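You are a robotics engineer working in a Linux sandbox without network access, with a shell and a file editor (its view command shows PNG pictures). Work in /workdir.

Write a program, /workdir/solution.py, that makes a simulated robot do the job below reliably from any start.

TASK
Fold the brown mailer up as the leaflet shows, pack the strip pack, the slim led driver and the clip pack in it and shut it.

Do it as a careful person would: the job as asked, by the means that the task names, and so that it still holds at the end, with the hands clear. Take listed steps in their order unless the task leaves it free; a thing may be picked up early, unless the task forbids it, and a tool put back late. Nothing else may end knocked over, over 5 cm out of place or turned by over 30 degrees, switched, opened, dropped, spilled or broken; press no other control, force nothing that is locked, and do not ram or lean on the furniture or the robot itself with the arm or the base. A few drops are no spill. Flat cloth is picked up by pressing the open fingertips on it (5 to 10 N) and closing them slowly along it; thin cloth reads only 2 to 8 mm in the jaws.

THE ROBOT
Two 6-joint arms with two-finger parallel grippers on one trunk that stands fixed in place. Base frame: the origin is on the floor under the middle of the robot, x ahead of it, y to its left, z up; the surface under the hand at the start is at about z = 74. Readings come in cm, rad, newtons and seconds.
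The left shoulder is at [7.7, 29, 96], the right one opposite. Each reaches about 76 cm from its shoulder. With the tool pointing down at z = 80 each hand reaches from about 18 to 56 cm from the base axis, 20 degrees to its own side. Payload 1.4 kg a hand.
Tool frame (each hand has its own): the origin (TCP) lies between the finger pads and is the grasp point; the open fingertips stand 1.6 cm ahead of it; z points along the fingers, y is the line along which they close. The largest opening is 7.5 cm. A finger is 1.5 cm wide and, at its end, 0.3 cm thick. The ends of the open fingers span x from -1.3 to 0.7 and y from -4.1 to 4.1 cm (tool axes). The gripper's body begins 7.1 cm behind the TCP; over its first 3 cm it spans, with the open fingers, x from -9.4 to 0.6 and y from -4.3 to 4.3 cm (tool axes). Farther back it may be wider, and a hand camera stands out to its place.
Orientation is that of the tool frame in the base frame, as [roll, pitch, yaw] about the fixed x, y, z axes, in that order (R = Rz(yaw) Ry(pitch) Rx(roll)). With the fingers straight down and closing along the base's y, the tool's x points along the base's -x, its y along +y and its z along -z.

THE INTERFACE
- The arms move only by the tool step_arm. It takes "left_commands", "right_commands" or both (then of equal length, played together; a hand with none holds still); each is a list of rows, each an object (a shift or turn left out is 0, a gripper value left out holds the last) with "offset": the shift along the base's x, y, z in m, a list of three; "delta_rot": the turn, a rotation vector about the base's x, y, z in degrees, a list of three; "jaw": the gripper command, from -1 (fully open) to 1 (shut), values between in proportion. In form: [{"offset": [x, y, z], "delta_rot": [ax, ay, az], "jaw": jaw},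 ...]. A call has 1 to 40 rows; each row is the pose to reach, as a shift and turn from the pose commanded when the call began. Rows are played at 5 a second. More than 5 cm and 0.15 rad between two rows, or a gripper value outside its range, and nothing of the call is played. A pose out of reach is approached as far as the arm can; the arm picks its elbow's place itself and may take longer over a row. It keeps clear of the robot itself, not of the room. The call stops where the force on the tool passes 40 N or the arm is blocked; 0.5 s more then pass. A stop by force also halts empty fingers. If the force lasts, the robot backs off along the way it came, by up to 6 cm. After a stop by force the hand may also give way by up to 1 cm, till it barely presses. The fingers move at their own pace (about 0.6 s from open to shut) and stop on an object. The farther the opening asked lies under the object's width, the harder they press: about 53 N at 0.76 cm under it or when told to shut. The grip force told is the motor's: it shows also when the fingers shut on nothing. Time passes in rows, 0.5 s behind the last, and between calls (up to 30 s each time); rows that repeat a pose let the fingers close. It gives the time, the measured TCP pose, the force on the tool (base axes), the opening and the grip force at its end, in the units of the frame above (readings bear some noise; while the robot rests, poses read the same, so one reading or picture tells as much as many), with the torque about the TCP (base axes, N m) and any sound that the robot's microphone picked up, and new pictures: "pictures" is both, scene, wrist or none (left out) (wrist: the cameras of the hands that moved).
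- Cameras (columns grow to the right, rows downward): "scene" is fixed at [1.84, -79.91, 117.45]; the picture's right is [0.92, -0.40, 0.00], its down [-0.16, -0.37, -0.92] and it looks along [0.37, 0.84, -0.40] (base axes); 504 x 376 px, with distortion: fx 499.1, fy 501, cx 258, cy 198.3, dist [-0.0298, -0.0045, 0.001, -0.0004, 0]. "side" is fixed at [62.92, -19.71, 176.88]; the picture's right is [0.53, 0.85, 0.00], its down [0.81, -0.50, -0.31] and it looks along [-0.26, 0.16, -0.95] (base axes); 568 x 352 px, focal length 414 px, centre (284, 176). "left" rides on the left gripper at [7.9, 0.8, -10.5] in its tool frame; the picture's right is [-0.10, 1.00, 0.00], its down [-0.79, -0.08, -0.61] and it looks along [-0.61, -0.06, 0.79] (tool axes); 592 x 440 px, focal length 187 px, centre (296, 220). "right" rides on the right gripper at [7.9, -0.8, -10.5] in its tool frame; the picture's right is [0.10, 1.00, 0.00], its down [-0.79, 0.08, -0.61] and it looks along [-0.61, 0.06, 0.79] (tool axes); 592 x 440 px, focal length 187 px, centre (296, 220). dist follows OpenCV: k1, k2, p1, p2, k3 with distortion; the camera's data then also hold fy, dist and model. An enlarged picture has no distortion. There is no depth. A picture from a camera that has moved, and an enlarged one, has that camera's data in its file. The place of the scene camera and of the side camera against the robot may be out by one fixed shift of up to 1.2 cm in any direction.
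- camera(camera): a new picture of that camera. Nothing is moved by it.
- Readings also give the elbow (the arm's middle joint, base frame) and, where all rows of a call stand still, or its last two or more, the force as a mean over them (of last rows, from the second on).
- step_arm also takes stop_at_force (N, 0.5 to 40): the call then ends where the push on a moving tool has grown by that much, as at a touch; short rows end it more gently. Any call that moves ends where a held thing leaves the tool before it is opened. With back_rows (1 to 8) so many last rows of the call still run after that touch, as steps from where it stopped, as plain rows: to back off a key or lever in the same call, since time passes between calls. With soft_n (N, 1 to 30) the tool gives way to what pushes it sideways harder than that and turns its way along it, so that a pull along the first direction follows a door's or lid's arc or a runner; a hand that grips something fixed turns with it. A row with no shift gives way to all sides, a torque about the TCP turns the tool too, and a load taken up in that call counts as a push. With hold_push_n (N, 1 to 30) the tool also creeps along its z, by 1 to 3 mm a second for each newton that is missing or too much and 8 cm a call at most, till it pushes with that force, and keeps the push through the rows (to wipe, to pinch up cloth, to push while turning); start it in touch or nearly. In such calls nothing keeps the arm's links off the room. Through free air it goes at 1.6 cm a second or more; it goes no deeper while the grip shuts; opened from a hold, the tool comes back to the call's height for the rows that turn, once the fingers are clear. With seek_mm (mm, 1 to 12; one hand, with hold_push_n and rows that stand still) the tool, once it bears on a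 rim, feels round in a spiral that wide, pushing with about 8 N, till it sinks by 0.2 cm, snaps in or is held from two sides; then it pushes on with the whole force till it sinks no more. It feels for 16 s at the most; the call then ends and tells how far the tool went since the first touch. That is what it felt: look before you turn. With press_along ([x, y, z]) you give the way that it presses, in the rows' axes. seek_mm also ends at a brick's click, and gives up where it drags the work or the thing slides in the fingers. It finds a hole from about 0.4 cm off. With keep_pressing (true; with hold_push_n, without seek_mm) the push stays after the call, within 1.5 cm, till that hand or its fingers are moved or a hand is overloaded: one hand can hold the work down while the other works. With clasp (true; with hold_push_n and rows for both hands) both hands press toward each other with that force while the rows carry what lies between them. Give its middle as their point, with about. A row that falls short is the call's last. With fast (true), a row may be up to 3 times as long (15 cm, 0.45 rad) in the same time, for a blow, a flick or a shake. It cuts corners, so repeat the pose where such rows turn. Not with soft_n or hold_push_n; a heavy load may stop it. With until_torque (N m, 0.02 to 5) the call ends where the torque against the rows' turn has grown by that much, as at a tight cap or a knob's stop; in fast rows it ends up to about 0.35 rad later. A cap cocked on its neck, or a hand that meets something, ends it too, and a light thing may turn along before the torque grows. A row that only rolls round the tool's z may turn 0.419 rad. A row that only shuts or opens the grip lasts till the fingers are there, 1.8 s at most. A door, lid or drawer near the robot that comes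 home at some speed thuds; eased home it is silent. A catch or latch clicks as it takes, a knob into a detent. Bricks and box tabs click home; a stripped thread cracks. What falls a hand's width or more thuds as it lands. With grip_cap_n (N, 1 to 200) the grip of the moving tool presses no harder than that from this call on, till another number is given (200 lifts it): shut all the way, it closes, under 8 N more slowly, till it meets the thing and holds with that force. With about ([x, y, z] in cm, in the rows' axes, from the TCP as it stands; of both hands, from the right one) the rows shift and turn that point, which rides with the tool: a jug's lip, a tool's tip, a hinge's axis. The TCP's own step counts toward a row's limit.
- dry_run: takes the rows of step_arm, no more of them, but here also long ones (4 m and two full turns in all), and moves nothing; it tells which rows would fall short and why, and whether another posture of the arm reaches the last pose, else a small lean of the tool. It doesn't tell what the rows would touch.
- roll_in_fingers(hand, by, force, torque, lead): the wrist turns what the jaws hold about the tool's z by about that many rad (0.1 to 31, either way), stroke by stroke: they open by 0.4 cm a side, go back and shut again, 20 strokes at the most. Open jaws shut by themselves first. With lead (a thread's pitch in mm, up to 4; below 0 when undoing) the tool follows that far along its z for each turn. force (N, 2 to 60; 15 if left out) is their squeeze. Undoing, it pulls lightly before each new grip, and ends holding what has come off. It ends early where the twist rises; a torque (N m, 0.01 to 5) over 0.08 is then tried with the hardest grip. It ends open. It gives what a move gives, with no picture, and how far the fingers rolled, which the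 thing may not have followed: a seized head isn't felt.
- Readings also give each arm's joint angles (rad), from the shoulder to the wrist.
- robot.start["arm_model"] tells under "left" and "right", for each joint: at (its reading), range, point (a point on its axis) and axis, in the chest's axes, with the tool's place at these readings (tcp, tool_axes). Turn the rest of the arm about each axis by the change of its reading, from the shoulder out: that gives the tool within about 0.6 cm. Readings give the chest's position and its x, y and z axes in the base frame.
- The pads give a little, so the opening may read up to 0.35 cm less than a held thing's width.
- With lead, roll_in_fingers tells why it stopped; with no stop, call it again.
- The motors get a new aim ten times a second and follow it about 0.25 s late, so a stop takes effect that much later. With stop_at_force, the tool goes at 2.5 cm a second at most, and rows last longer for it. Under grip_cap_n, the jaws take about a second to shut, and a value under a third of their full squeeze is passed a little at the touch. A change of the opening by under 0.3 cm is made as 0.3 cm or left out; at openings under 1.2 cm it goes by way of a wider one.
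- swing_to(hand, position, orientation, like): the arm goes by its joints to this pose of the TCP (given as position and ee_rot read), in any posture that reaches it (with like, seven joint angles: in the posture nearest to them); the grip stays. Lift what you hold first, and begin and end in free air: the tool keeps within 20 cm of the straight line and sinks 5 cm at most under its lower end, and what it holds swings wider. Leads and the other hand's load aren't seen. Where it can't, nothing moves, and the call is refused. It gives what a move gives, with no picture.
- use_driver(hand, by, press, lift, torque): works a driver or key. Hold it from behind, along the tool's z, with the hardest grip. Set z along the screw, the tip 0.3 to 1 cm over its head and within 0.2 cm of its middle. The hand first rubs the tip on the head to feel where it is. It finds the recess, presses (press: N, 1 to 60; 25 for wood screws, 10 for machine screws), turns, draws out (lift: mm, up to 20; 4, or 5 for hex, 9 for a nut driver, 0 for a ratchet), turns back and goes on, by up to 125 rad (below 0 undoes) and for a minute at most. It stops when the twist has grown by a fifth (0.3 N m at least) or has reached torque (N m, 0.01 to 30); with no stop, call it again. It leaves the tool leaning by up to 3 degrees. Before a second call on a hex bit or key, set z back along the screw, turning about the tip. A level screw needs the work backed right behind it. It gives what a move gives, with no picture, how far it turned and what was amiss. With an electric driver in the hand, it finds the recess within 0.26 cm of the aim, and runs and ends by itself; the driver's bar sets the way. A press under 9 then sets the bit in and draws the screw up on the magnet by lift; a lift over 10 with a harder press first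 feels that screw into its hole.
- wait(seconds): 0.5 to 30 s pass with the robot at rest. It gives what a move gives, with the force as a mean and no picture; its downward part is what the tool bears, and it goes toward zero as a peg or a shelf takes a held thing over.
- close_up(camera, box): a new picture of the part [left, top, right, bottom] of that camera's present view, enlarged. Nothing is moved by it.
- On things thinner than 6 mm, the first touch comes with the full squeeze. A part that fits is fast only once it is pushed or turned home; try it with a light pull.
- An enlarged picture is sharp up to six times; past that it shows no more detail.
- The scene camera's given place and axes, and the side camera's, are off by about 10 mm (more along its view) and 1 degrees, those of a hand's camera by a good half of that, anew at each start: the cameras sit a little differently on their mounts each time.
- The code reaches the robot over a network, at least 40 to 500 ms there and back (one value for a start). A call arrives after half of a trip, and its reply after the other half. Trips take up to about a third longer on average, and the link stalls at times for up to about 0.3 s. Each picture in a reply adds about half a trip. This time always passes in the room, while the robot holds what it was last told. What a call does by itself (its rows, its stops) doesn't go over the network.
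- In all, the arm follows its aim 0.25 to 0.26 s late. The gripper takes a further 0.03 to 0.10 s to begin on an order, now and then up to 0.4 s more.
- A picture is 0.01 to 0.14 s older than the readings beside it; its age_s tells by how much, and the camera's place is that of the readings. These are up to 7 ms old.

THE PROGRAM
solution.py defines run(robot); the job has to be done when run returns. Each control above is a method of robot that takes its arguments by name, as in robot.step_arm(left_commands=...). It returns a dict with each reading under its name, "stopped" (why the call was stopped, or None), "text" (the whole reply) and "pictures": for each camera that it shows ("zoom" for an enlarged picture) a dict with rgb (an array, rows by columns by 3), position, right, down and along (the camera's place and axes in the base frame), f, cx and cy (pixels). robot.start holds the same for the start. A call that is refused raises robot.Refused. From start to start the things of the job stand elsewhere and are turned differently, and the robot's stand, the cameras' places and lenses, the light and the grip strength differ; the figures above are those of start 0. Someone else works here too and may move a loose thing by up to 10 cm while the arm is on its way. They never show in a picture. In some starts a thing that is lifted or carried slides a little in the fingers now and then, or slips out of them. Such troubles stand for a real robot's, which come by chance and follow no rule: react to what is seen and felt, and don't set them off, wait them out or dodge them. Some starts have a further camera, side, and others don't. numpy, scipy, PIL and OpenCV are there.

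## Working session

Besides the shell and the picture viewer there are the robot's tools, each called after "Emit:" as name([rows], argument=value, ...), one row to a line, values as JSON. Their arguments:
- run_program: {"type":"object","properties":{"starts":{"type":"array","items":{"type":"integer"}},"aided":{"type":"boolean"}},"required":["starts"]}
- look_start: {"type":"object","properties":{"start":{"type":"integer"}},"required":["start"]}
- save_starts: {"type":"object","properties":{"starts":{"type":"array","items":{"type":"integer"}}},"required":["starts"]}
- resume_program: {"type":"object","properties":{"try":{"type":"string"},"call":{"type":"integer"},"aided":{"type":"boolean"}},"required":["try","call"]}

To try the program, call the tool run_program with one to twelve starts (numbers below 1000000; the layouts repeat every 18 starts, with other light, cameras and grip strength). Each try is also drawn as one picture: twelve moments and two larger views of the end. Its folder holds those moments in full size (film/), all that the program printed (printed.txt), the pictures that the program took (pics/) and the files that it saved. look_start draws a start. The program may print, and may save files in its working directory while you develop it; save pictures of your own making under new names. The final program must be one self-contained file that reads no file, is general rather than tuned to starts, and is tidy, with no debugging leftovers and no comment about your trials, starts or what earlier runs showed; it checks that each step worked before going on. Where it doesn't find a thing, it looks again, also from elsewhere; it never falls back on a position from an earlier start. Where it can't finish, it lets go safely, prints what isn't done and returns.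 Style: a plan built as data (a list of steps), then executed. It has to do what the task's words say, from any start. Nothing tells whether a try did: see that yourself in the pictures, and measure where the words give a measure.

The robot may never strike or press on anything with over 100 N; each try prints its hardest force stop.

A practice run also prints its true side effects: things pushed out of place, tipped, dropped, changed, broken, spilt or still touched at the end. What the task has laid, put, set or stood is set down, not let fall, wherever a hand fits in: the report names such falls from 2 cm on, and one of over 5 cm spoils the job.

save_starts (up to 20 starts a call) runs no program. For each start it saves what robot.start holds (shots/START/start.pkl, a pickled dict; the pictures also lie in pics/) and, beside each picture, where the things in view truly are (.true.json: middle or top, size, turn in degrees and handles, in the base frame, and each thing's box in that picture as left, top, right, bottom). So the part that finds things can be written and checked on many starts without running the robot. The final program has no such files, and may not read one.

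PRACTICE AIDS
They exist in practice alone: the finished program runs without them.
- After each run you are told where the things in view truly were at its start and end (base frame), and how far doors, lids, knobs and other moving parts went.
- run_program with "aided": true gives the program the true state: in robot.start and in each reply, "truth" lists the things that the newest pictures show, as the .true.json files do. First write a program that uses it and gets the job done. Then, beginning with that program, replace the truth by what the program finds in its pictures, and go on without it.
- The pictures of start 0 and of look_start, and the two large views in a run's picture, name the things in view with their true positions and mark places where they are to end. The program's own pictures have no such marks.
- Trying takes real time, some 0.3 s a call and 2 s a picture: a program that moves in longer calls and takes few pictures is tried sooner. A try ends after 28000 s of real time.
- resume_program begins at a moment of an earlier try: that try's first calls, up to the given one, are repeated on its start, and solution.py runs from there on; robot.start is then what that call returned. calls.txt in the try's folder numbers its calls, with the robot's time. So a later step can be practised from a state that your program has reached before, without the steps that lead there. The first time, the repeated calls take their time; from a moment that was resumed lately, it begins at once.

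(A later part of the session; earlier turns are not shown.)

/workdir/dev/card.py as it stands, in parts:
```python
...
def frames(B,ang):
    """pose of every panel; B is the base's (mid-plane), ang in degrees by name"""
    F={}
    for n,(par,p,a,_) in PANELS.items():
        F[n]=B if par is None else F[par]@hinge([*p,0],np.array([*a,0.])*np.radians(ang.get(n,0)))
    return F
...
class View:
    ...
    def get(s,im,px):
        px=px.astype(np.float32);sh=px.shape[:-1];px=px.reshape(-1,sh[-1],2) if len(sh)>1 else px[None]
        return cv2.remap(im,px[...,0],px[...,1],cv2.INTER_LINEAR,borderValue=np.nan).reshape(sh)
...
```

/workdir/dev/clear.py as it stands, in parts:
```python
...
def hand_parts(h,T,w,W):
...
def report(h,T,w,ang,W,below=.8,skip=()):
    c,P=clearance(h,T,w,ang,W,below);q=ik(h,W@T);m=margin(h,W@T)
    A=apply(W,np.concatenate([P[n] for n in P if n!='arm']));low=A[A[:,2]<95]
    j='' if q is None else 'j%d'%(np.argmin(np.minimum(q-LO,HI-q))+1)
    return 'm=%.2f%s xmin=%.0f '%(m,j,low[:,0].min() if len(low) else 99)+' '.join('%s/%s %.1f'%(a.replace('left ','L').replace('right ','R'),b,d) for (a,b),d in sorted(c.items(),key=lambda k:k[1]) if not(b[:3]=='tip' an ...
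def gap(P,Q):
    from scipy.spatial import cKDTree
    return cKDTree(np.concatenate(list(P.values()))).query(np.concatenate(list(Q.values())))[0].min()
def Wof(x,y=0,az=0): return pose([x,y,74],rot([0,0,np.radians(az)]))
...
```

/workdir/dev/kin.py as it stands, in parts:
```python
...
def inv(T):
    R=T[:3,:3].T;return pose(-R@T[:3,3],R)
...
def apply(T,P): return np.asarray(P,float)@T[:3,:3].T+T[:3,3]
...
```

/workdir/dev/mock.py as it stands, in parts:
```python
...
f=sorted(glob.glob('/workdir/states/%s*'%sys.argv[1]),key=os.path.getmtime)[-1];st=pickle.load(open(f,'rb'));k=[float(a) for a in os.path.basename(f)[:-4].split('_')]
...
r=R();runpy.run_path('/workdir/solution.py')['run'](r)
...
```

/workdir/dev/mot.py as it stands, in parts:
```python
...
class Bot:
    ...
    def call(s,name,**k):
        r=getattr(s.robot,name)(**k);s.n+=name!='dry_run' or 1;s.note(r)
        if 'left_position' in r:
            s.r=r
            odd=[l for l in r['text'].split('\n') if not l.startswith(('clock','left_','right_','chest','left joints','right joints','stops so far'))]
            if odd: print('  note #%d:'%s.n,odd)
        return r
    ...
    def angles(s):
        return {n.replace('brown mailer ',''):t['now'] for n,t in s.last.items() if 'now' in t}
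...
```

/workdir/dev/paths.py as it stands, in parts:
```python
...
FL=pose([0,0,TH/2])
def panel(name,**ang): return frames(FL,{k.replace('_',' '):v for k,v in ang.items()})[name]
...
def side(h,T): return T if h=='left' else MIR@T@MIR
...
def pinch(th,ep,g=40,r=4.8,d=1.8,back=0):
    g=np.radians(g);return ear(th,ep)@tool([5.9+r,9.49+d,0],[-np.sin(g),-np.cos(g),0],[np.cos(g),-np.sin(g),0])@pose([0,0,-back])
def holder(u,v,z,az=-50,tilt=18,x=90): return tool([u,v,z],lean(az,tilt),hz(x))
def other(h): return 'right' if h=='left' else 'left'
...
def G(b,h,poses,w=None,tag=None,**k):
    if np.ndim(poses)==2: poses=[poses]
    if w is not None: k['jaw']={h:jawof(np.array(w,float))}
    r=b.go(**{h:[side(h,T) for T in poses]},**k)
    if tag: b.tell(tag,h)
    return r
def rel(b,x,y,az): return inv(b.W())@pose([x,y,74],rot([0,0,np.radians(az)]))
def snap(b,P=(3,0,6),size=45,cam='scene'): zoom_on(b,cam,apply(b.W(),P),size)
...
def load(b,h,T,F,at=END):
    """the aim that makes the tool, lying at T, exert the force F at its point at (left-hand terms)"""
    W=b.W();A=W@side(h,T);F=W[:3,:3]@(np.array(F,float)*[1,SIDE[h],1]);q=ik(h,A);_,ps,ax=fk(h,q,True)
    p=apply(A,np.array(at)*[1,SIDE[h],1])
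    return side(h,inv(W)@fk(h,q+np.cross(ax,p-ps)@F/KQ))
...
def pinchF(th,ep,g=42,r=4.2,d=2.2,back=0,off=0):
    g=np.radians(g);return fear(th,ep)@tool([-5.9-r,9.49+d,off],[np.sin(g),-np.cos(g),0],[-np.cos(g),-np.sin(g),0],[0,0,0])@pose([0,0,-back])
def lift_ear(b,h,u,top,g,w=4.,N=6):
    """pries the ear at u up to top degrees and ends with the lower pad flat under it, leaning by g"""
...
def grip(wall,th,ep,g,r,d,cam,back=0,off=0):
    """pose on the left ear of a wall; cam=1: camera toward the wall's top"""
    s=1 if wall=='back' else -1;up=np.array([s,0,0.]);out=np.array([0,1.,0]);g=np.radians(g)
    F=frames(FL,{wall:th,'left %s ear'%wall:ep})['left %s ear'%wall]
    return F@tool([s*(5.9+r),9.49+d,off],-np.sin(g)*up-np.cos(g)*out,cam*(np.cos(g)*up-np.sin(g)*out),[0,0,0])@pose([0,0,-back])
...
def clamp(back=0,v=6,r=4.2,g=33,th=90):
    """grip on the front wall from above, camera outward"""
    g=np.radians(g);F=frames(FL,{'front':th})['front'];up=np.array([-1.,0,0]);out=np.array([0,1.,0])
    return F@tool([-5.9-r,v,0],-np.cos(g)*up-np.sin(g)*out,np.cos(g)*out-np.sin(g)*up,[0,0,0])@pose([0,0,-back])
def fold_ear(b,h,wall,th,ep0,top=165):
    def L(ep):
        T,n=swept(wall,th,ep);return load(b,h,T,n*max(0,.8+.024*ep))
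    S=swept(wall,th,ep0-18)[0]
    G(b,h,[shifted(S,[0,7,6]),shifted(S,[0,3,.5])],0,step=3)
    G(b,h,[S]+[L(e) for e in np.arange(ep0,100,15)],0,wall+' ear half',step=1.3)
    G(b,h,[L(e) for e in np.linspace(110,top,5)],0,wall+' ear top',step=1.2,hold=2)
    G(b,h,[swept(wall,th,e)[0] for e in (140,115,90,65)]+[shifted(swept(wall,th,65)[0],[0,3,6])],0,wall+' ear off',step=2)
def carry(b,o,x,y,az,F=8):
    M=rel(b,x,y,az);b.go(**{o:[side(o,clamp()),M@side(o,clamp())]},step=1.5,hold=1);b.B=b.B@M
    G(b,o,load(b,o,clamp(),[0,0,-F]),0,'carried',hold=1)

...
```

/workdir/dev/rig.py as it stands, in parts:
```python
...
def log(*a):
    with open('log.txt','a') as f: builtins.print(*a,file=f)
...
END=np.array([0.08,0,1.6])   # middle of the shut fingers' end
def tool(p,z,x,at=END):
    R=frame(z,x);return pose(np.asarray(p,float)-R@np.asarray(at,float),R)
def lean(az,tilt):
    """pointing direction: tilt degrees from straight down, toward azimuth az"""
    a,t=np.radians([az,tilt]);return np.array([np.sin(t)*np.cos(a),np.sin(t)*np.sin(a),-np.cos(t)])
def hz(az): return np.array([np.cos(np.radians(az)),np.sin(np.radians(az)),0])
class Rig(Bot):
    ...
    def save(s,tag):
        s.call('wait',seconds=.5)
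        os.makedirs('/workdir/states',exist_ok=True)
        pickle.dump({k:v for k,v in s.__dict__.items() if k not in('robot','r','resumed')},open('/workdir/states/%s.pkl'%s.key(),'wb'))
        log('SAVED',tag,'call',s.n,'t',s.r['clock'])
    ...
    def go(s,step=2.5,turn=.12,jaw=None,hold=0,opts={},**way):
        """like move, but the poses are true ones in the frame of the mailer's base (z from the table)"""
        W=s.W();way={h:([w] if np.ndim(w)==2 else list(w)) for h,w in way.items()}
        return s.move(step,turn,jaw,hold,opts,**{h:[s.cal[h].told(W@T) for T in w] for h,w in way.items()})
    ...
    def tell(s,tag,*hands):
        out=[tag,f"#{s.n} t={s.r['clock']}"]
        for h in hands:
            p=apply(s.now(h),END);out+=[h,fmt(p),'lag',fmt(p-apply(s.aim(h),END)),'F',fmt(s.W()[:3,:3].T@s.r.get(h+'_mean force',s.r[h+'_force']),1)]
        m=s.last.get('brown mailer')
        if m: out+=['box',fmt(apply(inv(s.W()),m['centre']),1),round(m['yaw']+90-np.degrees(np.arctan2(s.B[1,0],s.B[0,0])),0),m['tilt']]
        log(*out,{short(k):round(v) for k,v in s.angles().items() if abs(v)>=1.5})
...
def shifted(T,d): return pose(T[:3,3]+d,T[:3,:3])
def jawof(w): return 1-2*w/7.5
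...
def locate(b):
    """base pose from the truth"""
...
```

```bash
cd /workdir && cat > solution.py <<'EOF'
import sys;sys.path.insert(0,'/workdir/dev')
from paths import *
@guarded
def run(b):
    h='left';o=other(h);s=SIDE[h]
    T=lambda th,ep,back=0:grip('front',th,ep,30,4.4,2.4,-1,back)
    way=((110,-20),(130,-40),(150,-55))
    b.go(**{k:[side(k,T(*a)) for a in way] for k in SIDE},step=1);b.tell('wall',h,o)
    G(b,h,T(150,-55),3,hold=2);G(b,h,[T(150,-55,5),shifted(T(150,-55,5),[0,0,4])],3,'free',step=2)
    H=lambda z,u=-.6:tool([u,3,z],lean(-80,12),hz(180))
    G(b,h,[H(9),H(4.5)],0,'above',step=3)
    G(b,h,[H(2.8)],0,'touch',step=1,hold=1)
    G(b,o,T(150,-55),3,hold=2);G(b,o,[T(150,-55,5),shifted(T(150,-55,5),[0,-3,4])],3,'free',step=2)
    b.save('pressing')
    for z in (2,1.2,.4,-.4,-1):
        G(b,h,H(z),0,'z %.1f'%z,step=.5,hold=2)
        if b.r[h+'_mean force'][2]>24: break
    snap(b,(0,4,3),35)
    W=lambda th:tool(apply(frames(FL,{'front':th})['front'],[-11.5,3,-.3]),lean(-80,12),hz(180))
    G(b,h,[W(a) for a in (160,145,130,115,100,85,70)],0,'released',step=1,hold=2)
    b.call('wait',seconds=20);b.tell('later')
EOF
python3 dev/mock.py 179.0
```

```text
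Traceback (most recent call last):
  File "/workdir/dev/mock.py", line 25, in <module>
    r=R();runpy.run_path('/workdir/solution.py')['run'](r)
          ~~~~~~~~~~~~~~~~~~~~~~~~~~~~~~~~~~~~~~~~~~~~~^^^
  File "/workdir/dev/paths.py", line 32, in run
    try: f(b)
         ~^^^
  File "/workdir/solution.py", line 17, in run
    if b.r[h+'_mean force'][2]>24: break
       ~~~^^^^^^^^^^^^^^^^^
KeyError: 'left_mean force'
```

Emit:
resume_program(try="040_start2", call=74, aided=true)

```text
start 2: the program ran to its end; ended at 227 s after 16 calls; force stops 0; side effects: mailer front is still touched; picture: runs/050_start2/film.png
truly, at the start (base frame, cm): brown mailer middle [36.3, 6.1, 74.1], turned -97.0 degrees; strip pack middle [26.1, -25.4, 74.8], turned -113.0 degrees; brown mailer inside top [36.7, 6.0, 74.3], turned -97.0 degrees; slim led driver middle [41.6, 39.9, 74.9], turned -89.0 degrees; clip pack middle [58.9, 34.8, 74.8], turned 174.0 degrees; brown mailer right front ear middle [25.9, -4.9, 74.1], turned to -0.0 degrees (shut 90.0, open 0.0); blue plug middle [26.3, 65.8, 74.7], turned -90.0 degrees; brown mailer right outer wall middle [34.8, -7.0, 74.1], turned to -0.0 degrees (shut 90.0, open 0.0); brown mailer right wall top middle [34.4, -10.7, 74.1], turned to 0.0 degrees (shut 90.0, open 0.0); brown mailer right inner wall middle [33.9, -14.3, 74.1], turned to 0.0 degrees (shut 90.0, open 0.0); brown mailer front wall middle [27.2, 7.1, 74.1], turned to 0.0 degrees (shut 90.0, open 0.0); blue test lead middle [40.7, 65.7, 74.3]; brown mailer right back ear middle [44.0, -7.0, 74.1], turned to 0.0 degrees (shut 90.0, open 0.0); brown mailer back wall middle [45.5, 5.0, 74.1], turned to -0.0 degrees (shut 90.0, open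 0.0); brown mailer left front ear middle [28.7, 19.2, 74.1], turned to -0.0 degrees (shut 90.0, open 0.0); brown mailer right lid wing middle [53.3, -7.2, 74.1], turned to 0.0 degrees (shut 90.0, open 0.0)
truly, at the end (base frame, cm): brown mailer middle [42.2, 0.3, 74.1], turned -86.0 degrees; strip pack middle [25.9, -26.6, 74.8], turned -119.0 degrees; brown mailer inside top [42.6, 0.3, 74.3], turned -86.0 degrees; slim led driver middle [41.6, 39.9, 74.9], turned -89.0 degrees; clip pack middle [58.9, 34.8, 74.8], turned 174.0 degrees; brown mailer front wall middle [38.4, 0.0, 76.8], turned to 128.0 degrees (shut 90.0, open 0.0); brown mailer left front ear middle [36.1, 11.3, 77.8], turned to -41.9 degrees (shut 90.0, open 0.0); brown mailer right lid wing middle [53.2, -10.1, 85.8], turned to 0.0 degrees (shut 90.0, open 0.0); brown mailer right front ear middle [37.7, -11.5, 77.8], turned to -42.0 degrees (shut 90.0, open 0.0); brown mailer back wall middle [49.2, 0.8, 77.3], turned to 69.7 degrees (shut 90.0, open 0.0); brown mailer right back ear middle [50.2, -11.3, 77.1], turned to -3.0 degrees (shut 90.0, open 0.0); brown mailer left outer wall middle [41.2, 13.5, 74.2], turned to 0.0 degrees (shut 90.0, open 0.0); brown mailer right outer wall middle [43.2, -12.9, 74.2], turned to 0.0 degrees (shut 90.0, open 0.0); brown mailer left back ear middle [48.3, 12.9, 77.1], turned to -1.0 degrees (shut 90.0, open 0.0); brown mailer right wall top middle [43.4, -16.5, 74.2], turned to 0.0 degrees (shut 90.0, open 0.0); brown mailer lid middle [52.4, 1.0, 85.8], turned to -0.2 degrees (shut 90.0, open 0.0)
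truly, parts that move: brown mailer right front ear turns from 90 (shut) to 0 (open) degrees: -0 at the start, -78.8 to 0.7 on the way, -42 at the end; brown mailer right outer wall turns from 90 (shut) to 0 (open) degrees: -0 at the start, -0 to 0.3 on the way, 0 at the end; brown mailer right wall top turns from 90 (shut) to 0 (open) degrees: 0 at the start, 0 to 0 on the way, 0 at the end; brown mailer right inner wall turns from 90 (shut) to 0 (open) degrees: 0 at the start, 0 to 0 on the way, -0 at the end; brown mailer front wall turns from 90 (shut) to 0 (open) degrees: 0 at the start, 0 to 163.6 on the way, 128 at the end; brown mailer right back ear turns from 90 (shut) to 0 (open) degrees: 0 at the start, -3 to 0 on the way, -3 at the end; brown mailer back wall turns from 90 (shut) to 0 (open) degrees: -0 at the start, -0 to 77.1 on the way, 69.7 at the end; brown mailer left front ear turns from 90 (shut) to 0 (open) degrees: -0 at the start, -78.8 to 52.9 on the way, -41.9 at the end
```

```bash
cd /workdir && ./L 250
```

```text
/workdir/runs/050_start2/
state off by [0.0, 0.02, 0.02, -0.01, -0.02, 0.01, 0.03]
resumed /workdir/states/179.0_40.92_12.13_78.91_40.33_-11.39_79.28.pkl
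wall #75 t=182.6 left [-3.32, 10.07, 2.8] lag [-0.05, -0.02, 0.15] F [-5.7, 0.9, 1.4] right [-2.87, -9.86, 2.86] lag [0.41, 0.23, 0.21] F [-2.9, -1.5, 1.5] box [0.3, 0.1, 0.3] 0.0 2 {'Lfe': -54, 'Rfe': -54, 'Rbe': -3, 'front': 148}
free #77 t=186.5 left [-2.96, 12.64, 10.74] lag [-0.08, 0.06, -0.23] F [0.8, -0.7, -2.4] box [0.2, 0.1, 0.3] 0.0 2 {'Rfe': -54, 'Lfe': -35, 'Rbe': -3, 'front': 148}
above #78 t=188.4 left [-0.65, 2.93, 4.72] lag [-0.05, -0.07, 0.22] F [-5.3, 2.1, 0.5] box [0.2, 0.1, 0.3] 0.0 2 {'Rfe': -54, 'front': 148, 'back': 75, 'Lfe': -34, 'Rbe': -3}
touch #79 t=189.7 left [-0.65, 2.76, 3.54] lag [-0.05, -0.24, 0.74] F [1.9, -0.3, 9.3] box [0.2, -0.0, 0.2] -1.0 0 {'Rfe': -54, 'front': 150, 'back': 73, 'Lfe': -36, 'Rbe': -3}
free #81 t=193.6 right [-2.85, -9.6, 10.86] lag [0.04, -0.02, -0.11] F [-4.1, -0.9, 0.4] box [0.2, -0.0, 0.1] -1.0 0 {'front': 151, 'back': 73, 'Lfe': -40, 'Rfe': -42, 'Rbe': -3}
SAVED pressing call 82 t 194.9
z 2.0 #83 t=196.4 left [-0.48, 2.7, 2.97] lag [0.12, -0.3, 0.97] F [1.5, 1.7, 13.2] box [0.2, -0.0, 0.1] -1.0 0 {'front': 154, 'back': 72, 'Lfe': -49, 'Rfe': -49, 'Rbe': -3}
z 1.2 #84 t=197.9 left [-0.26, 2.67, 2.29] lag [0.34, -0.33, 1.09] F [0.9, 3.0, 15.2] box [0.2, -0.0, 0.1] -1.0 0 {'front': 160, 'Lfe': -66, 'back': 72, 'Rfe': -66, 'Rbe': -3}
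z 0.4 #85 t=199.5 left [-0.18, 2.69, 1.87] lag [0.42, -0.31, 1.47] F [0.2, 3.8, 20.3] box [0.2, -0.0, 0.1] -1.0 0 {'front': 163, 'Lfe': -77, 'back': 71, 'Rfe': -77, 'Rbe': -3}
z -0.4 #86 t=201.0 left [-0.26, 2.71, 1.54] lag [0.34, -0.29, 1.94] F [-0.6, 6.5, 28.3] box [0.2, -0.0, 0.1] -1.0 0 {'front': 164, 'Lfe': -79, 'back': 71, 'Rfe': -79, 'Rbe': -3}
released #89 t=205.9 left [-7.56, 2.61, 5.45] lag [0.54, -0.39, 0.16] F [4.3, -1.1, 2.7] box [-4.6, 0.1, 0.1] 5.0 0 {'front': 128, 'Lfe': -42, 'Rfe': -42, 'back': 70, 'Rbe': -3}
later #90 t=226.6 box [-4.6, 0.1, 0.1] 5.0 0 {'front': 128, 'Lfe': -42, 'Rfe': -42, 'back': 70, 'Rbe': -3}
```

```bash
cd /workdir
cat > tmp/t1.py <<'EOF'
import sys;sys.path.insert(0,'/workdir/dev')
from paths import *
from clear import *
for x in (40,45):
  W=Wof(x);print('x',x)
  for g,r,d in ((46,3.7,2.1),(40,4.4,2.4)):
    for th,ep in((90,0),(110,-20),(130,-42),(150,-62),(166,-80)):
        A={'back':th,'left back ear':ep,'right back ear':ep};T=grip('back',th,ep,g,r,d,1)
        print(' back',g,th,ep,report('left',T,.3,A,W,.8,('left back ear',)),'gap %.1f'%gap(hand_parts('left',T,.3,W),hand_parts('right',side('right',T),.3,W)))
for x in (44,47):
  W=Wof(x);print('x',x)
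  for g in (30,18):
    for th,ep in((90,0),(130,-42),(150,-62),(166,-80)):
        A={'back':70,'front':th,'left front ear':ep,'right front ear':ep};T=grip('front',th,ep,g,4.4,2.4,-1)
        print(' front',g,th,ep,report('left',T,.3,A,W,.8,('left front ear',)),'gap %.1f'%gap(hand_parts('left',T,.3,W),hand_parts('right',side('right',T),.3,W)))
EOF
python3 tmp/t1.py
```

```text
x 40
 back 46 90 0 m=0.36j6 xmin=41 Lback ear/fin- 0.0 Lback ear/fin+ 0.0 back/tip+ 0.3 back/tip- 0.3 Lwing/cam 0.4 gap 20.1
 back 46 110 -20 m=0.81j6 xmin=39 Lback ear/fin+ 0.0 Lback ear/fin- 0.0 back/tip+ 0.3 back/tip- 0.4 Lwing/cam 0.4 gap 19.8
 back 46 130 -42 m=1.03j5 xmin=34 Lback ear/fin- 0.0 Lback ear/fin+ 0.0 back/tip+ 0.3 back/tip- 0.4 gap 19.3
 back 46 150 -62 m=1.09j3 xmin=30 Lback ear/fin+ 0.0 Lback ear/fin- 0.0 back/tip+ 0.4 back/tip- 0.4 gap 17.0
 back 46 166 -80 m=0.94j3 xmin=28 Lback ear/fin+ 0.0 Lback ear/fin- 0.0 back/tip+ 0.4 back/tip- 0.4 gap 11.3
 back 40 90 0 m=0.39j6 xmin=42 Lback ear/fin- 0.0 Lback ear/fin+ 0.0 back/tip+ 0.6 back/tip- 0.6 table/fin+ 0.7 table/fin- 0.7 gap 20.6
 back 40 110 -20 m=0.73j5 xmin=39 Lback ear/fin+ 0.0 Lback ear/fin- 0.0 back/tip+ 0.6 back/tip- 0.6 gap 20.2
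 back 40 130 -42 m=0.94j5 xmin=35 Lback ear/fin+ 0.0 Lback ear/fin- 0.0 back/tip+ 0.6 back/tip- 0.6 gap 19.7
 back 40 150 -62 m=1.18j3 xmin=31 Lback ear/fin+ 0.0 Lback ear/fin- 0.0 back/tip+ 0.6 back/tip- 0.6 gap 17.7
 back 40 166 -80 m=1.01j3 xmin=28 Lback ear/fin+ 0.0 Lback ear/fin- 0.0 back/tip+ 0.6 back/tip- 0.7 gap 11.6
x 45
 back 46 90 0 m=0.37j6 xmin=46 Lback ear/fin- 0.0 Lback ear/fin+ 0.0 back/tip+ 0.3 back/tip- 0.3 Lwing/cam 0.4 gap 20.1
 back 46 110 -20 m=0.82j6 xmin=44 Lback ear/fin+ 0.0 Lback ear/fin- 0.0 back/tip+ 0.3 back/tip- 0.4 Lwing/cam 0.4 gap 19.8
 back 46 130 -42 m=1.00j4 xmin=39 Lback ear/fin- 0.0 Lback ear/fin+ 0.0 back/tip+ 0.3 back/tip- 0.4 gap 19.3
 back 46 150 -62 m=1.27j4 xmin=35 Lback ear/fin+ 0.0 Lback ear/fin- 0.0 back/tip+ 0.4 back/tip- 0.4 gap 17.0
 back 46 166 -80 m=1.16j3 xmin=33 Lback ear/fin+ 0.0 Lback ear/fin- 0.0 back/tip+ 0.4 back/tip- 0.4 gap 12.0
 back 40 90 0 m=0.40j6 xmin=46 Lback ear/fin- 0.0 Lback ear/fin+ 0.0 back/tip+ 0.6 back/tip- 0.6 table/fin+ 0.7 table/fin- 0.7 gap 20.6
 back 40 110 -20 m=0.73j5 xmin=44 Lback ear/fin+ 0.0 Lback ear/fin- 0.0 back/tip+ 0.6 back/tip- 0.6 gap 20.2
 back 40 130 -42 m=0.84j4 xmin=40 Lback ear/fin+ 0.0 Lback ear/fin- 0.0 back/tip+ 0.6 back/tip- 0.6 gap 19.7
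 back 40 150 -62 m=1.11j4 xmin=36 Lback ear/fin+ 0.0 Lback ear/fin- 0.0 back/tip+ 0.6 back/tip- 0.6 gap 17.7
 back 40 166 -80 m=1.24j3 xmin=33 Lback ear/fin+ 0.0 Lback ear/fin- 0.0 back/tip+ 0.6 back/tip- 0.7 gap 12.3
x 44
 front 30 90 0 m=0.52j5 xmin=33 Lfront ear/fin- 0.0 Lfront ear/fin+ 0.0 front/tip- 0.6 front/tip+ 0.6 gap 20.6
 front 30 130 -42 m=0.91j5 xmin=30 Lfront ear/fin+ 0.0 Lfront ear/fin- 0.0 front/tip+ 0.6 front/tip- 0.6 gap 17.9
 front 30 150 -62 m=0.88j4 xmin=32 Lfront ear/fin- 0.0 Lfront ear/fin+ 0.0 front/tip+ 0.6 front/tip- 0.6 gap 14.3
 front 30 166 -80 m=0.32j4 xmin=36 Lwing/rail -0.1 lid/fin- -0.1 Lback ear/fin+ -0.1 back/fin- -0.1 lid/rail -0.1 Lwing/fin- -0.1 lid/j5 -0.0 Lwing/j5 -0.0 Lfront ear/fin+ 0.0 Lfront ear/fin- 0.0 Lwing/fin+ 0.1 Lback ear/fin- 0.1 tuck/j5 0.1 back/fin+ 0.3 back/rail 0.6 Lback ear/rail 0.6 front/tip+ 0.6 front/tip- 0.7 gap 11.3
 front 18 90 0 m=0.30j5 xmin=32 table/cam -1.3 Lfront ear/fin- 0.0 Lfront ear/fin+ 0.0 front/tip- 0.5 front/tip+ 0.5 gap 20.5
 front 18 130 -42 m=0.78j3 xmin=28 Lfront ear/fin+ 0.0 Lfront ear/fin- 0.0 front/tip+ 0.5 front/tip- 0.6 gap 19.6
 front 18 150 -62 m=1.15j3 xmin=30 Lfront ear/fin+ 0.0 Lfront ear/fin- 0.0 front/tip+ 0.6 front/tip- 0.6 gap 16.5
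 front 18 166 -80 m=0.68j4 xmin=33 Lfront ear/fin+ 0.0 Lfront ear/fin- 0.0 Lwing/j5 0.1 lid/j5 0.1 front/tip+ 0.6 front/tip- 0.6 tuck/j5 0.7 gap 11.6
x 47
 front 30 90 0 m=0.51j5 xmin=37 Lfront ear/fin- 0.0 Lfront ear/fin+ 0.0 front/tip- 0.6 front/tip+ 0.6 gap 20.6
 front 30 130 -42 m=0.90j5 xmin=33 Lfront ear/fin+ 0.0 Lfront ear/fin- 0.0 front/tip+ 0.6 front/tip- 0.6 gap 17.9
 front 30 150 -62 m=0.78j4 xmin=35 Lfront ear/fin- 0.0 Lfront ear/fin+ 0.0 front/tip+ 0.6 front/tip- 0.6 gap 14.3
 front 30 166 -80 m=0.12j4 xmin=39 Lwing/rail -0.1 lid/fin- -0.1 Lback ear/fin+ -0.1 back/fin- -0.1 lid/rail -0.1 Lwing/fin- -0.1 lid/j5 -0.1 Lwing/j5 -0.0 Lfront ear/fin+ 0.0 Lfront ear/fin- 0.0 Lwing/fin+ 0.1 Lback ear/fin- 0.1 tuck/j5 0.2 back/fin+ 0.3 back/rail 0.6 Lback ear/rail 0.6 front/tip+ 0.6 front/tip- 0.7 gap 11.4
 front 18 90 0 m=0.30j5 xmin=35 table/cam -1.3 Lfront ear/fin- 0.0 Lfront ear/fin+ 0.0 front/tip- 0.5 front/tip+ 0.5 gap 20.5
 front 18 130 -42 m=0.86j5 xmin=31 Lfront ear/fin+ 0.0 Lfront ear/fin- 0.0 front/tip+ 0.5 front/tip- 0.6 gap 19.6
 front 18 150 -62 m=1.15j5 xmin=33 Lfront ear/fin+ 0.0 Lfront ear/fin- 0.0 front/tip+ 0.6 front/tip- 0.6 gap 16.5
 front 18 166 -80 m=0.57j4 xmin=36 Lfront ear/fin+ 0.0 Lfront ear/fin- 0.0 lid/j5 0.0 Lwing/j5 0.1 front/tip+ 0.6 front/tip- 0.6 tuck/j5 0.7 gap 12.0
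```

```bash
cd /workdir && cat >> dev/paths.py <<'EOF'
def GG(b,f,args,w=None,tag=None,**k):
    """both hands, mirrored; f(h,*a) gives the pose in left-hand terms"""
    if w is not None: k['jaw']={h:jawof(np.array(w,float)) for h in SIDE}
    r=b.go(**{h:[side(h,f(h,*a)) for a in args] for h in SIDE},**k)
    if tag: b.tell(tag,'left','right')
EOF
cat > solution.py <<'EOF'
import sys;sys.path.insert(0,'/workdir/dev')
from paths import *
@guarded
def run(b):
    h='left';o=other(h);s=SIDE[h];b.n=42
    P=lambda th,ep,back=0:pinch(th,ep,46,3.7,2.1,back)
    M=rel(b,46.5,0,0);b.go(**{k:M@side(k,P(92,0)) for k in SIDE},step=1.5,hold=1);b.tell('moved',h,o);locate(b)
    L=lambda k,th,ep,F:load(b,k,P(th,ep),F*panel('back',back=th)[:3,2],[0,0,0])
    GG(b,L,[(110,-15,4),(130,-40,5),(150,-62,7)],0,'150',step=1)
    for F in(10,16,22): GG(b,L,[(164,-80,F)],0,'deep %d'%F,step=1,hold=2)
    GG(b,L,[(150,-62,3),(130,-40,2),(110,-15,1),(92,0,0),(90,12,0)],0,'back up',step=1,hold=1)
    GG(b,lambda k,bk:P(90,5,bk),[(0,)],3,hold=2)
    GG(b,lambda k,bk:P(90,5,bk),[(7,)],3,'released');locate(b)
    b.save('back done')
EOF
ls states; python3 dev/mock.py 93
```

```text
105.6_41.53_12.64_79.49_42.13_-13.07_79.37.pkl
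112.0_43.03_17.04_82.99_31.99_-22.06_90.39.pkl
116.6_37.05_16.42_84.17_42.1_-18.64_84.03.pkl
121.4_36.91_11.9_83.63_33.46_-18.46_88.32.pkl
123.6_50.39_17.84_84.09_49.93_-17.83_83.85.pkl
129.5_40.11_18.76_89.83_48.35_-4.58_76.23.pkl
135.1_40.07_18.75_89.84_47.58_-0.15_76.13.pkl
136.7_41.03_22.22_83.68_46.79_-1.52_76.11.pkl
146.9_32.4_4.92_79.58_48.79_-4.43_76.27.pkl
154.6_28.97_21.4_77.05_33.0_-0.93_75.99.pkl
162.9_40.32_16.7_82.35_47.74_-0.12_76.14.pkl
169.6_27.96_12.45_79.03_33.47_4.55_76.03.pkl
170.9_36.72_5.49_81.12_48.14_-2.29_76.17.pkl
179.0_40.92_12.13_78.91_40.33_-11.39_79.28.pkl
194.9_46.06_2.87_79.25_43.73_-9.7_86.74.pkl
196.5_36.0_4.06_80.5_48.46_0.17_76.22.pkl
204.5_40.38_20.46_88.67_40.08_-5.29_78.82.pkl
236.8_37.81_15.43_83.37_32.95_-5.49_78.79.pkl
245.8_47.21_19.99_88.39_33.0_-5.5_78.77.pkl
262.2_36.34_7.99_80.33_32.86_-5.48_78.86.pkl
273.6_36.06_21.11_81.01_44.97_-13.12_78.92.pkl
30.2_36.46_13.0_80.14_36.38_-6.84_80.1.pkl
301.5_36.01_8.53_84.79_45.15_-13.2_79.08.pkl
40.6_39.77_12.5_81.55_40.01_-11.79_81.84.pkl
48.4_26.26_10.47_79.67_38.7_0.17_76.34.pkl
50.0_46.88_14.11_79.94_38.32_0.63_75.96.pkl
56.8_46.52_16.01_82.59_35.25_1.05_76.0.pkl
58.3_47.03_16.77_79.75_39.37_-3.99_75.77.pkl
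66.6_35.5_21.91_81.15_37.17_-20.48_81.53.pkl
69.1_29.38_24.84_76.84_33.52_4.3_76.31.pkl
69.3_44.11_17.71_80.08_33.18_-2.3_76.22.pkl
73.8_41.86_13.23_79.94_34.15_-18.38_89.96.pkl
79.5_39.87_17.52_81.5_34.15_-18.38_89.96.pkl
95.2_50.68_12.78_80.32_32.03_-22.06_90.4.pkl
96.8_36.09_15.04_83.04_37.55_-19.64_86.88.pklTraceback (most recent call last):
  File "/workdir/dev/mock.py", line 6, in <module>
    f=sorted(glob.glob('/workdir/states/%s*'%sys.argv[1]),key=os.path.getmtime)[-1];st=pickle.load(open(f,'rb'));k=[float(a) for a in os.path.basename(f)[:-4].split('_')]
      ~~~~~~~~~~~~~~~~~~~~~~~~~~~~~~~~~~~~~~~~~~~~~~~~~~~~~~~~~~~~~~~~~~~~~~~~~^^^^
IndexError: list index out of range
```

Emit:
resume_program(try="027_start2", call=42, aided=true)

```text
start 2: the program ran to its end; ended at 127 s after 9 calls; force stops 0; side effects: none; picture: runs/051_start2/film.png
truly, at the start (base frame, cm): brown mailer middle [36.3, 6.1, 74.1], turned -97.0 degrees; strip pack middle [26.1, -25.4, 74.8], turned -113.0 degrees; brown mailer inside top [36.7, 6.0, 74.3], turned -97.0 degrees; slim led driver middle [41.6, 39.9, 74.9], turned -89.0 degrees; clip pack middle [58.9, 34.8, 74.8], turned 174.0 degrees; brown mailer right front ear middle [25.9, -4.9, 74.1], turned to -0.0 degrees (shut 90.0, open 0.0); blue plug middle [26.3, 65.8, 74.7], turned -90.0 degrees; brown mailer right outer wall middle [34.8, -7.0, 74.1], turned to -0.0 degrees (shut 90.0, open 0.0); brown mailer right wall top middle [34.4, -10.7, 74.1], turned to 0.0 degrees (shut 90.0, open 0.0); brown mailer right inner wall middle [33.9, -14.3, 74.1], turned to 0.0 degrees (shut 90.0, open 0.0); brown mailer front wall middle [27.2, 7.1, 74.1], turned to 0.0 degrees (shut 90.0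, open 0.0); blue test lead middle [40.7, 65.7, 74.3]; brown mailer right back ear middle [44.0, -7.0, 74.1], turned to 0.0 degrees (shut 90.0, open 0.0); brown mailer back wall middle [45.5, 5.0, 74.1], turned to -0.0 degrees (shut 90.0, open 0.0); brown mailer left front ear middle [28.7, 19.2, 74.1], turned to -0.0 degrees (shut 90.0, open 0.0); brown mailer right lid wing middle [53.3, -7.2, 74.1], turned to 0.0 degrees (shut 90.0, open 0.0)
truly, at the end (base frame, cm): brown mailer middle [45.9, 0.1, 74.1], turned -91.0 degrees; strip pack middle [25.9, -26.6, 74.8], turned -119.0 degrees; brown mailer inside top [46.3, 0.1, 74.3], turned -91.0 degrees; slim led driver middle [41.6, 39.9, 74.9], turned -89.0 degrees; clip pack middle [58.9, 34.8, 74.8], turned 174.0 degrees; brown mailer left lid wing middle [52.2, 11.2, 86.6], turned to 0.0 degrees (shut 90.0, open 0.0); brown mailer right lid wing middle [52.0, -11.1, 86.6], turned to 0.0 degrees (shut 90.0, open 0.0); brown mailer left back ear middle [52.2, 12.2, 77.4], turned to -4.2 degrees (shut 90.0, open 0.0); brown mailer right back ear middle [52.0, -12.1, 77.4], turned to -3.9 degrees (shut 90.0, open 0.0); brown mailer left wall top middle [46.1, 17.0, 74.2], turned to 0.0 degrees (shut 90.0, open 0.0); brown mailer right wall top middle [45.8, -16.8, 74.2], turned to -0.0 degrees (shut 90.0, open 0.0); brown mailer right inner wall middle [45.8, -20.4, 74.2], turned to -0.0 degrees (shut 90.0, open 0.0); brown mailer left inner wall middle [46.1, 20.6, 74.2], turned to -0.0 degrees (shut 90.0, open 0.0); brown mailer left outer wall middle [46.1, 13.3, 74.2], turned to 0.0 degrees (shut 90.0, open 0.0); brown mailer right outer wall middle [45.8, -13.1, 74.2], turned to 0.0 degrees (shut 90.0, open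 0.0); brown mailer lid middle [52.1, 0.0, 86.6], turned to -0.2 degrees (shut 90.0, open 0.0)
truly, parts that move: brown mailer right front ear turns from 90 (shut) to 0 (open) degrees: -0 at the start, -0 to -0 on the way, 0 at the end; brown mailer right outer wall turns from 90 (shut) to 0 (open) degrees: -0 at the start, -0 to 0.7 on the way, 0 at the end; brown mailer right wall top turns from 90 (shut) to 0 (open) degrees: 0 at the start, 0 to 0 on the way, -0 at the end; brown mailer right inner wall turns from 90 (shut) to 0 (open) degrees: 0 at the start, 0 to 0 on the way, -0 at the end; brown mailer front wall turns from 90 (shut) to 0 (open) degrees: 0 at the start, 0 to 1 on the way, 1 at the end; brown mailer right back ear turns from 90 (shut) to 0 (open) degrees: 0 at the start, -79.1 to 12 on the way, -3.9 at the end; brown mailer back wall turns from 90 (shut) to 0 (open) degrees: -0 at the start, -0 to 161.5 on the way, 89 at the end; brown mailer left front ear turns from 90 (shut) to 0 (open) degrees: -0 at the start, -0 to 0.2 on the way, 0.2 at the end
```

```bash
cd /workdir && ./L 280
```

```text
/workdir/runs/051_start2/
state off by [0.0, 0.01, 0.0, -0.02, -0.02, 0.01, 0.01]
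resumed /workdir/states/105.6_41.53_12.64_79.49_42.13_-13.07_79.37.pkl
moved #43 t=108.1 left [16.18, 11.82, 3.83] lag [0.01, 0.1, -0.0] F [-4.1, -0.8, 1.1] right [15.7, -11.46, 4.0] lag [-0.13, -0.01, 0.17] F [-3.7, 0.4, 1.5] box [10.0, 0.3, 0.4] -2.0 2 {'back': 89}
box at [46.3, 0.09] -0.7
150 #44 t=111.7 left [2.43, 10.53, 3.36] lag [1.06, -0.67, 0.91] F [1.3, 0.6, 9.5] right [2.2, -10.4, 3.35] lag [0.83, 0.84, 0.91] F [2.5, -2.1, 9.5] box [-1.8, 0.1, 0.1] 1.0 0 {'Lbe': -61, 'Rbe': -60, 'back': 147}
deep 10 #45 t=113.6 left [1.68, 9.92, 2.89] lag [1.74, -0.98, 1.48] F [-2.4, 1.8, 19.5] right [1.41, -9.83, 2.83] lag [1.43, 1.12, 1.42] F [-3.7, -2.0, 19.6] box [-1.8, 0.1, 0.1] 1.0 0 {'Lbe': -79, 'Rbe': -79, 'back': 161}
deep 16 #46 t=115.3 left [1.27, 10.06, 2.62] lag [3.16, -1.48, 2.07] F [-1.6, 1.3, 23.2] right [1.06, -9.9, 2.58] lag [2.89, 1.73, 2.02] F [-3.0, -1.8, 24.1] box [-1.8, 0.1, 0.1] 1.0 0 {'Lbe': -80, 'Rbe': -79, 'back': 162}
deep 22 #47 t=117.1 left [1.01, 10.14, 2.22] lag [4.75, -2.08, 2.39] F [-0.5, 1.1, 24.2] right [0.72, -10.03, 2.15] lag [4.39, 2.31, 2.3] F [-1.2, -0.9, 24.6] box [-1.8, 0.1, 0.1] 1.0 0 {'Lbe': -79, 'Rbe': -79, 'back': 161}
back up #48 t=122.8 left [5.25, 11.57, 3.68] lag [-0.22, 0.02, -0.16] F [3.9, 0.1, -0.5] right [5.31, -11.44, 3.84] lag [-0.16, 0.1, 0.01] F [4.6, -0.8, -3.0] box [-0.3, 0.0, 0.2] -0.0 1 {'Lbe': 12, 'Rbe': 12, 'back': 89}
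released #50 t=125.7 left [5.34, 16.43, 8.52] lag [0.05, -0.0, -0.35] F [-0.4, -0.1, -1.3] right [5.23, -16.44, 8.52] lag [-0.06, -0.01, -0.35] F [-0.4, -0.2, -1.5] box [-0.4, 0.0, 0.1] -0.0 0 {'Lbe': -4, 'Rbe': -4}
box at [45.93, 0.1] -0.4
SAVED back done call 51 t 126.9
```

```bash
cd /workdir && cat > tmp/t1.py <<'EOF'
import sys;sys.path.insert(0,'/workdir/dev')
from paths import *
from clear import *
W=Wof(46)
P=lambda th,ep,**k:pinchF(th,ep,40,**k)
for u,v,az,tilt,x in((2.4,1,-62,21,103),(0,2,-62,21,103),(-1,2,-80,15,180),(-1,2,-70,15,100),(0,3,-90,12,90)):
    T=side('right',holder(u,v,.27,az,tilt,x));R=hand_parts('right',T,0,W)
    print(u,v,az,tilt,x,report('right',T,0,{'back':89,'front':90},W,1.5,('base',)),[round(gap(R,hand_parts('left',P(*a),.3,W)),1) for a in((0,52),(45,30),(90,0))], fmt(np.linalg.inv(np.eye(3))@(apply(load(type('B',(),{'W':lambda s:W})(),'right',holder(u,v,.27,az,tilt,x),[0,0,-20]),END)-[u,v,.27])))
for a in((90,0),(90,-20),(90,-35),(97,0)): print(a,report('left',P(*a),.3,{'back':89,'front':a[0],'left front ear':a[1]},W,.8,('left front ear',)),round(gap(hand_parts('right',side('right',clamp()),4,W),hand_parts('left',P(*a),.3,W)),1))
EOF
python3 tmp/t1.py; grep -n "held\|hold" runs/036_start2/log.txt | cut -c1-200; cut -c1-250 runs/040_start2/log.txt | head -12
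```

```text
2.4 1 -62 21 103 m=1.00j4 xmin=42 lid/rail -0.1 tuck/j5 -0.1 lid/j5 -0.0 table/tip+ 0.1 table/tip- 0.1 lid/fin- 0.6 table/fin+ 0.9 table/fin- 0.9 back/rail 1.2 [np.float64(9.7), np.float64(8.9), np.float64(8.6)] [-2.59, 1.75, -2.1]
0 2 -62 21 103 m=1.09j4 xmin=40 tuck/j5 -0.1 table/tip+ 0.1 table/tip- 0.1 front/rail 0.2 lid/j5 0.2 table/fin+ 0.9 table/fin- 0.9 lid/rail 1.4 [np.float64(9.4), np.float64(8.5), np.float64(8.5)] [-2.55, 1.76, -1.92]
-1 2 -80 15 180 m=0.80j4 xmin=35 tuck/j5 -0.1 lid/fin+ -0.1 back/fin- -0.1 lid/fin- -0.1 back/fin+ -0.1 lid/j5 -0.0 lid/cyl 0.1 lid/rail 0.1 Rwing/rail 0.2 table/tip- 0.2 table/tip+ 0.2 back/rail 0.3 tuck/j4 0.5 tuck/cyl 0.6 Rwing/j5 0.8 table/fin- 1.0 table/fin+ 1.1 Rwing/cyl 1.1 Rback ear/rail 1.2 [np.float64(13.8), np.float64(12.9), np.float64(11.8)] [-0.32, 1.94, -1.97]
-1 2 -70 15 100 m=0.90j4 xmin=40 tuck/j5 -0.1 lid/j5 0.0 table/tip+ 0.1 table/tip- 0.1 front/rail 0.7 table/fin+ 1.0 table/fin- 1.0 [np.float64(8.4), np.float64(7.7), np.float64(7.5)] [-1.73, 1.12, -1.63]
0 3 -90 12 90 m=0.72j4 xmin=42 tuck/j5 -0.1 lid/j5 -0.0 table/tip+ 0.2 table/tip- 0.2 table/fin+ 1.0 table/fin- 1.0 [np.float64(9.5), np.float64(8.9), np.float64(8.0)] [-1.18, 0.66, -1.59]
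(90, 0) m=0.36j6 xmin=36 Lfront ear/fin+ 0.0 Lfront ear/fin- 0.0 front/tip+ 0.4 front/tip- 0.4 table/fin+ 0.5 table/fin- 0.5 14.5
(90, -20) m=-0.20j6 xmin=26 Lfront ear/fin- 0.0 Lfront ear/fin+ 0.0 front/tip- 0.4 front/tip+ 0.4 table/fin+ 0.5 table/fin- 0.5 14.4
(90, -35) m=-0.57j6 xmin=21 Lfront ear/fin- 0.0 Lfront ear/fin+ 0.0 front/tip- 0.4 front/tip+ 0.4 table/fin+ 0.5 table/fin- 0.5 13.6
(97, 0) m=0.37j6 xmin=36 Lfront ear/fin- 0.0 Lfront ear/fin+ 0.0 table/fin- 0.2 front/tip- 0.4 front/tip+ 0.4 table/fin+ 0.6 table/rail 0.7 14.5
4:hold #55 t=133.9 right [2.0, -0.71, -0.15] lag [2.1, 0.29, 1.85] F [-3.6, -4.8, 23.4] box [0.0, -0.0, 0.1] 0.0 0 {'back': 77, 'Rbe': -3}
5:SAVED held call 56 t 135.1
state off by [0.0, 0.0, 0.0, 0.0, -0.03, 0.01, 0.02]
resumed /workdir/states/135.1_40.07_18.75_89.84_47.58_-0.15_76.13.pkl
box at [46.62, 0.12] -0.9
table -0.06 5.9
caught #60 t=143.5 left [-9.64, 12.77, 0.53] lag [-0.39, 1.7, -0.35] F [-3.1, 4.7, -0.2] box [-0.0, -0.0, 0.1] -0.0 0 {'back': 77, 'Rbe': -3}
lifted #61 t=145.4 left [-9.56, 12.76, 1.59] lag [-0.59, 1.45, -0.73] F [2.4, 3.1, -1.5] box [-0.0, -0.0, 0.1] -0.0 0 {'Lfe': 10, 'back': 77, 'Rbe': -3}
top #62 t=148.6 left [-9.78, 11.08, 5.44] lag [-0.17, 0.23, -0.25] F [0.9, 1.5, 2.3] box [-0.0, -0.0, 0.1] -0.0 0 {'Lfe': 53, 'back': 77, 'Rbe': -3}
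in #63 t=150.9 left [-9.19, 9.03, 1.69] lag [-0.06, 0.39, -0.28] F [-0.1, 2.3, 2.4] box [0.1, -0.0, 0.1] -0.0 0 {'Lfe': 46, 'back': 77, 'Rbe': -3}
grip #64 t=153.0 left [-9.13, 10.03, 0.98] lag [0.01, -0.03, 0.12] F [-1.6, -0.0, 4.6] box [0.1, -0.0, 0.1] -0.0 0 {'Lfe': 51, 'back': 76, 'front': 3, 'Rbe': -3}
0.22
raise #65 t=157.4 left [-5.83, 10.45, 3.44] lag [0.07, 0.04, 0.07] F [-4.2, 1.1, 5.7] box [0.2, -0.0, 0.1] -0.0 0 {'back': 76, 'front': 88, 'Rbe': -3}
box at [46.78, 0.14] -1.0
```

```bash
cd /workdir && cat > solution.py <<'EOF'
import sys;sys.path.insert(0,'/workdir/dev')
from paths import *
@guarded
def run(b):
    h='left';o=other(h);s=SIDE[h]
    H=lambda z:holder(-.5,3,z,az=-90,tilt=12,x=90)
    b.go(**{o:side(o,shifted(H(11),[-3,12,0])),h:side(h,tool([-6,19,9],lean(-90,14),hz(180)))},jaw={o:1},step=4)
    G(b,o,[shifted(H(10),[-3,0,0]),H(5),H(.6)],0,step=3)
    G(b,o,[load(b,o,H(.27),[0,0,-7]),load(b,o,H(.27),[0,0,-20])],0,'hold',step=.8,hold=1)
    lift_ear(b,h,-9.6,52,40)
    P=lambda th,ep,**k:pinchF(th,ep,40,**k)
    G(b,h,[P(0,52,back=2.5,off=1.8),P(0,52,off=1.8)],step=.7,tag='in')
    G(b,h,P(0,52),0,step=.4,hold=2,tag='grip');log(b.r[h+'_width'])
    G(b,h,[P(*a) for a in [(20,45),(45,30),(70,12),(92,0)]],step=1,tag='raise')
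    locate(b);G(b,o,[H(.5),H(9),clamp(7)],4,step=3)
    G(b,o,clamp(),4,'in',step=1.5);G(b,o,clamp(),0,'clamp',hold=2);log(b.r[o+'_width'])
    G(b,h,P(90,0),4,hold=2);G(b,h,[P(90,5,back=7)],4,'free',step=3)
    locate(b);b.save('clamped')
    carry(b,o,40,0,0);locate(b)
    fold_ear(b,h,'back',b.angles().get('back wall',88),-4)
    fold_ear(b,h,'front',90,15)
    b.tell('',o);snap(b,(0,4,5));b.save('left ears')
EOF
python3 dev/mock.py 126.9
```

```text
mock time 64 []
```

Emit:
resume_program(try="051_start2", call=51, aided=true)

```text
start 2: the program ran to its end; ended at 196 s after 30 calls; force stops 0; side effects: none; picture: runs/052_start2/film.png
truly, at the start (base frame, cm): brown mailer middle [36.3, 6.1, 74.1], turned -97.0 degrees; strip pack middle [26.1, -25.4, 74.8], turned -113.0 degrees; brown mailer inside top [36.7, 6.0, 74.3], turned -97.0 degrees; slim led driver middle [41.6, 39.9, 74.9], turned -89.0 degrees; clip pack middle [58.9, 34.8, 74.8], turned 174.0 degrees; brown mailer right front ear middle [25.9, -4.9, 74.1], turned to -0.0 degrees (shut 90.0, open 0.0); blue plug middle [26.3, 65.8, 74.7], turned -90.0 degrees; brown mailer right outer wall middle [34.8, -7.0, 74.1], turned to -0.0 degrees (shut 90.0, open 0.0); brown mailer right wall top middle [34.4, -10.7, 74.1], turned to 0.0 degrees (shut 90.0, open 0.0); brown mailer right inner wall middle [33.9, -14.3, 74.1], turned to 0.0 degrees (shut 90.0, open 0.0); brown mailer front wall middle [27.2, 7.1, 74.1], turned to 0.0 degrees (shut 90.0, open 0.0); blue test lead middle [40.7, 65.7, 74.3]; brown mailer right back ear middle [44.0, -7.0, 74.1], turned to 0.0 degrees (shut 90.0, open 0.0); brown mailer back wall middle [45.5, 5.0, 74.1], turned to -0.0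 degrees (shut 90.0, open 0.0); brown mailer left front ear middle [28.7, 19.2, 74.1], turned to -0.0 degrees (shut 90.0, open 0.0); brown mailer right lid wing middle [53.3, -7.2, 74.1], turned to 0.0 degrees (shut 90.0, open 0.0)
truly, at the end (base frame, cm): brown mailer middle [41.3, -7.8, 74.1], turned -55.0 degrees; strip pack middle [25.9, -26.6, 74.8], turned -119.0 degrees; brown mailer inside top [41.7, -7.6, 74.3], turned -55.0 degrees; slim led driver middle [41.6, 39.9, 74.9], turned -89.0 degrees; clip pack middle [58.9, 34.8, 74.8], turned 174.0 degrees; brown mailer front wall middle [33.8, -13.1, 74.2], turned to 0.2 degrees (shut 90.0, open 0.0); brown mailer left front ear middle [26.9, -3.1, 74.3], turned to 2.5 degrees (shut 90.0, open 0.0); brown mailer left lid wing middle [41.8, 6.2, 86.4], turned to -0.3 degrees (shut 90.0, open 0.0); brown mailer left outer wall middle [33.8, 3.0, 74.2], turned to 0.0 degrees (shut 90.0, open 0.0); brown mailer left back ear middle [39.9, 6.0, 77.3], turned to -4.3 degrees (shut 90.0, open 0.0); brown mailer back wall middle [46.7, -4.1, 77.5], turned to 78.9 degrees (shut 90.0, open 0.0); brown mailer left wall top middle [31.6, 6.0, 74.2], turned to -0.0 degrees (shut 90.0, open 0.0); brown mailer left inner wall middle [29.6, 9.0, 74.2], turned to -0.0 degrees (shut 90.0, open 0.0); brown mailer lid middle [48.2, -3.0, 86.4], turned to -0.6 degrees (shut 90.0, open 0.0); brown mailer right front ear middle [40.8, -23.0, 74.2], turned to 0.7 degrees (shut 90.0, open 0.0); brown mailer right outer wall middle [48.9, -18.6, 74.2], turned to 0.0 degrees (shut 90.0, open 0.0)
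truly, parts that move: brown mailer right front ear turns from 90 (shut) to 0 (open) degrees: -0 at the start, -0 to 0.7 on the way, 0.7 at the end; brown mailer right outer wall turns from 90 (shut) to 0 (open) degrees: -0 at the start, -0 to 0.7 on the way, 0 at the end; brown mailer right wall top turns from 90 (shut) to 0 (open) degrees: 0 at the start, 0 to 0 on the way, -0 at the end; brown mailer right inner wall turns from 90 (shut) to 0 (open) degrees: 0 at the start, 0 to 0 on the way, -0 at the end; brown mailer front wall turns from 90 (shut) to 0 (open) degrees: 0 at the start, 0 to 0.7 on the way, 0.2 at the end; brown mailer right back ear turns from 90 (shut) to 0 (open) degrees: 0 at the start, -79.1 to 12 on the way, -4.2 at the end; brown mailer back wall turns from 90 (shut) to 0 (open) degrees: -0 at the start, -0 to 161.5 on the way, 78.9 at the end; brown mailer left front ear turns from 90 (shut) to 0 (open) degrees: -0 at the start, -0 to 10.2 on the way, 2.5 at the end
```

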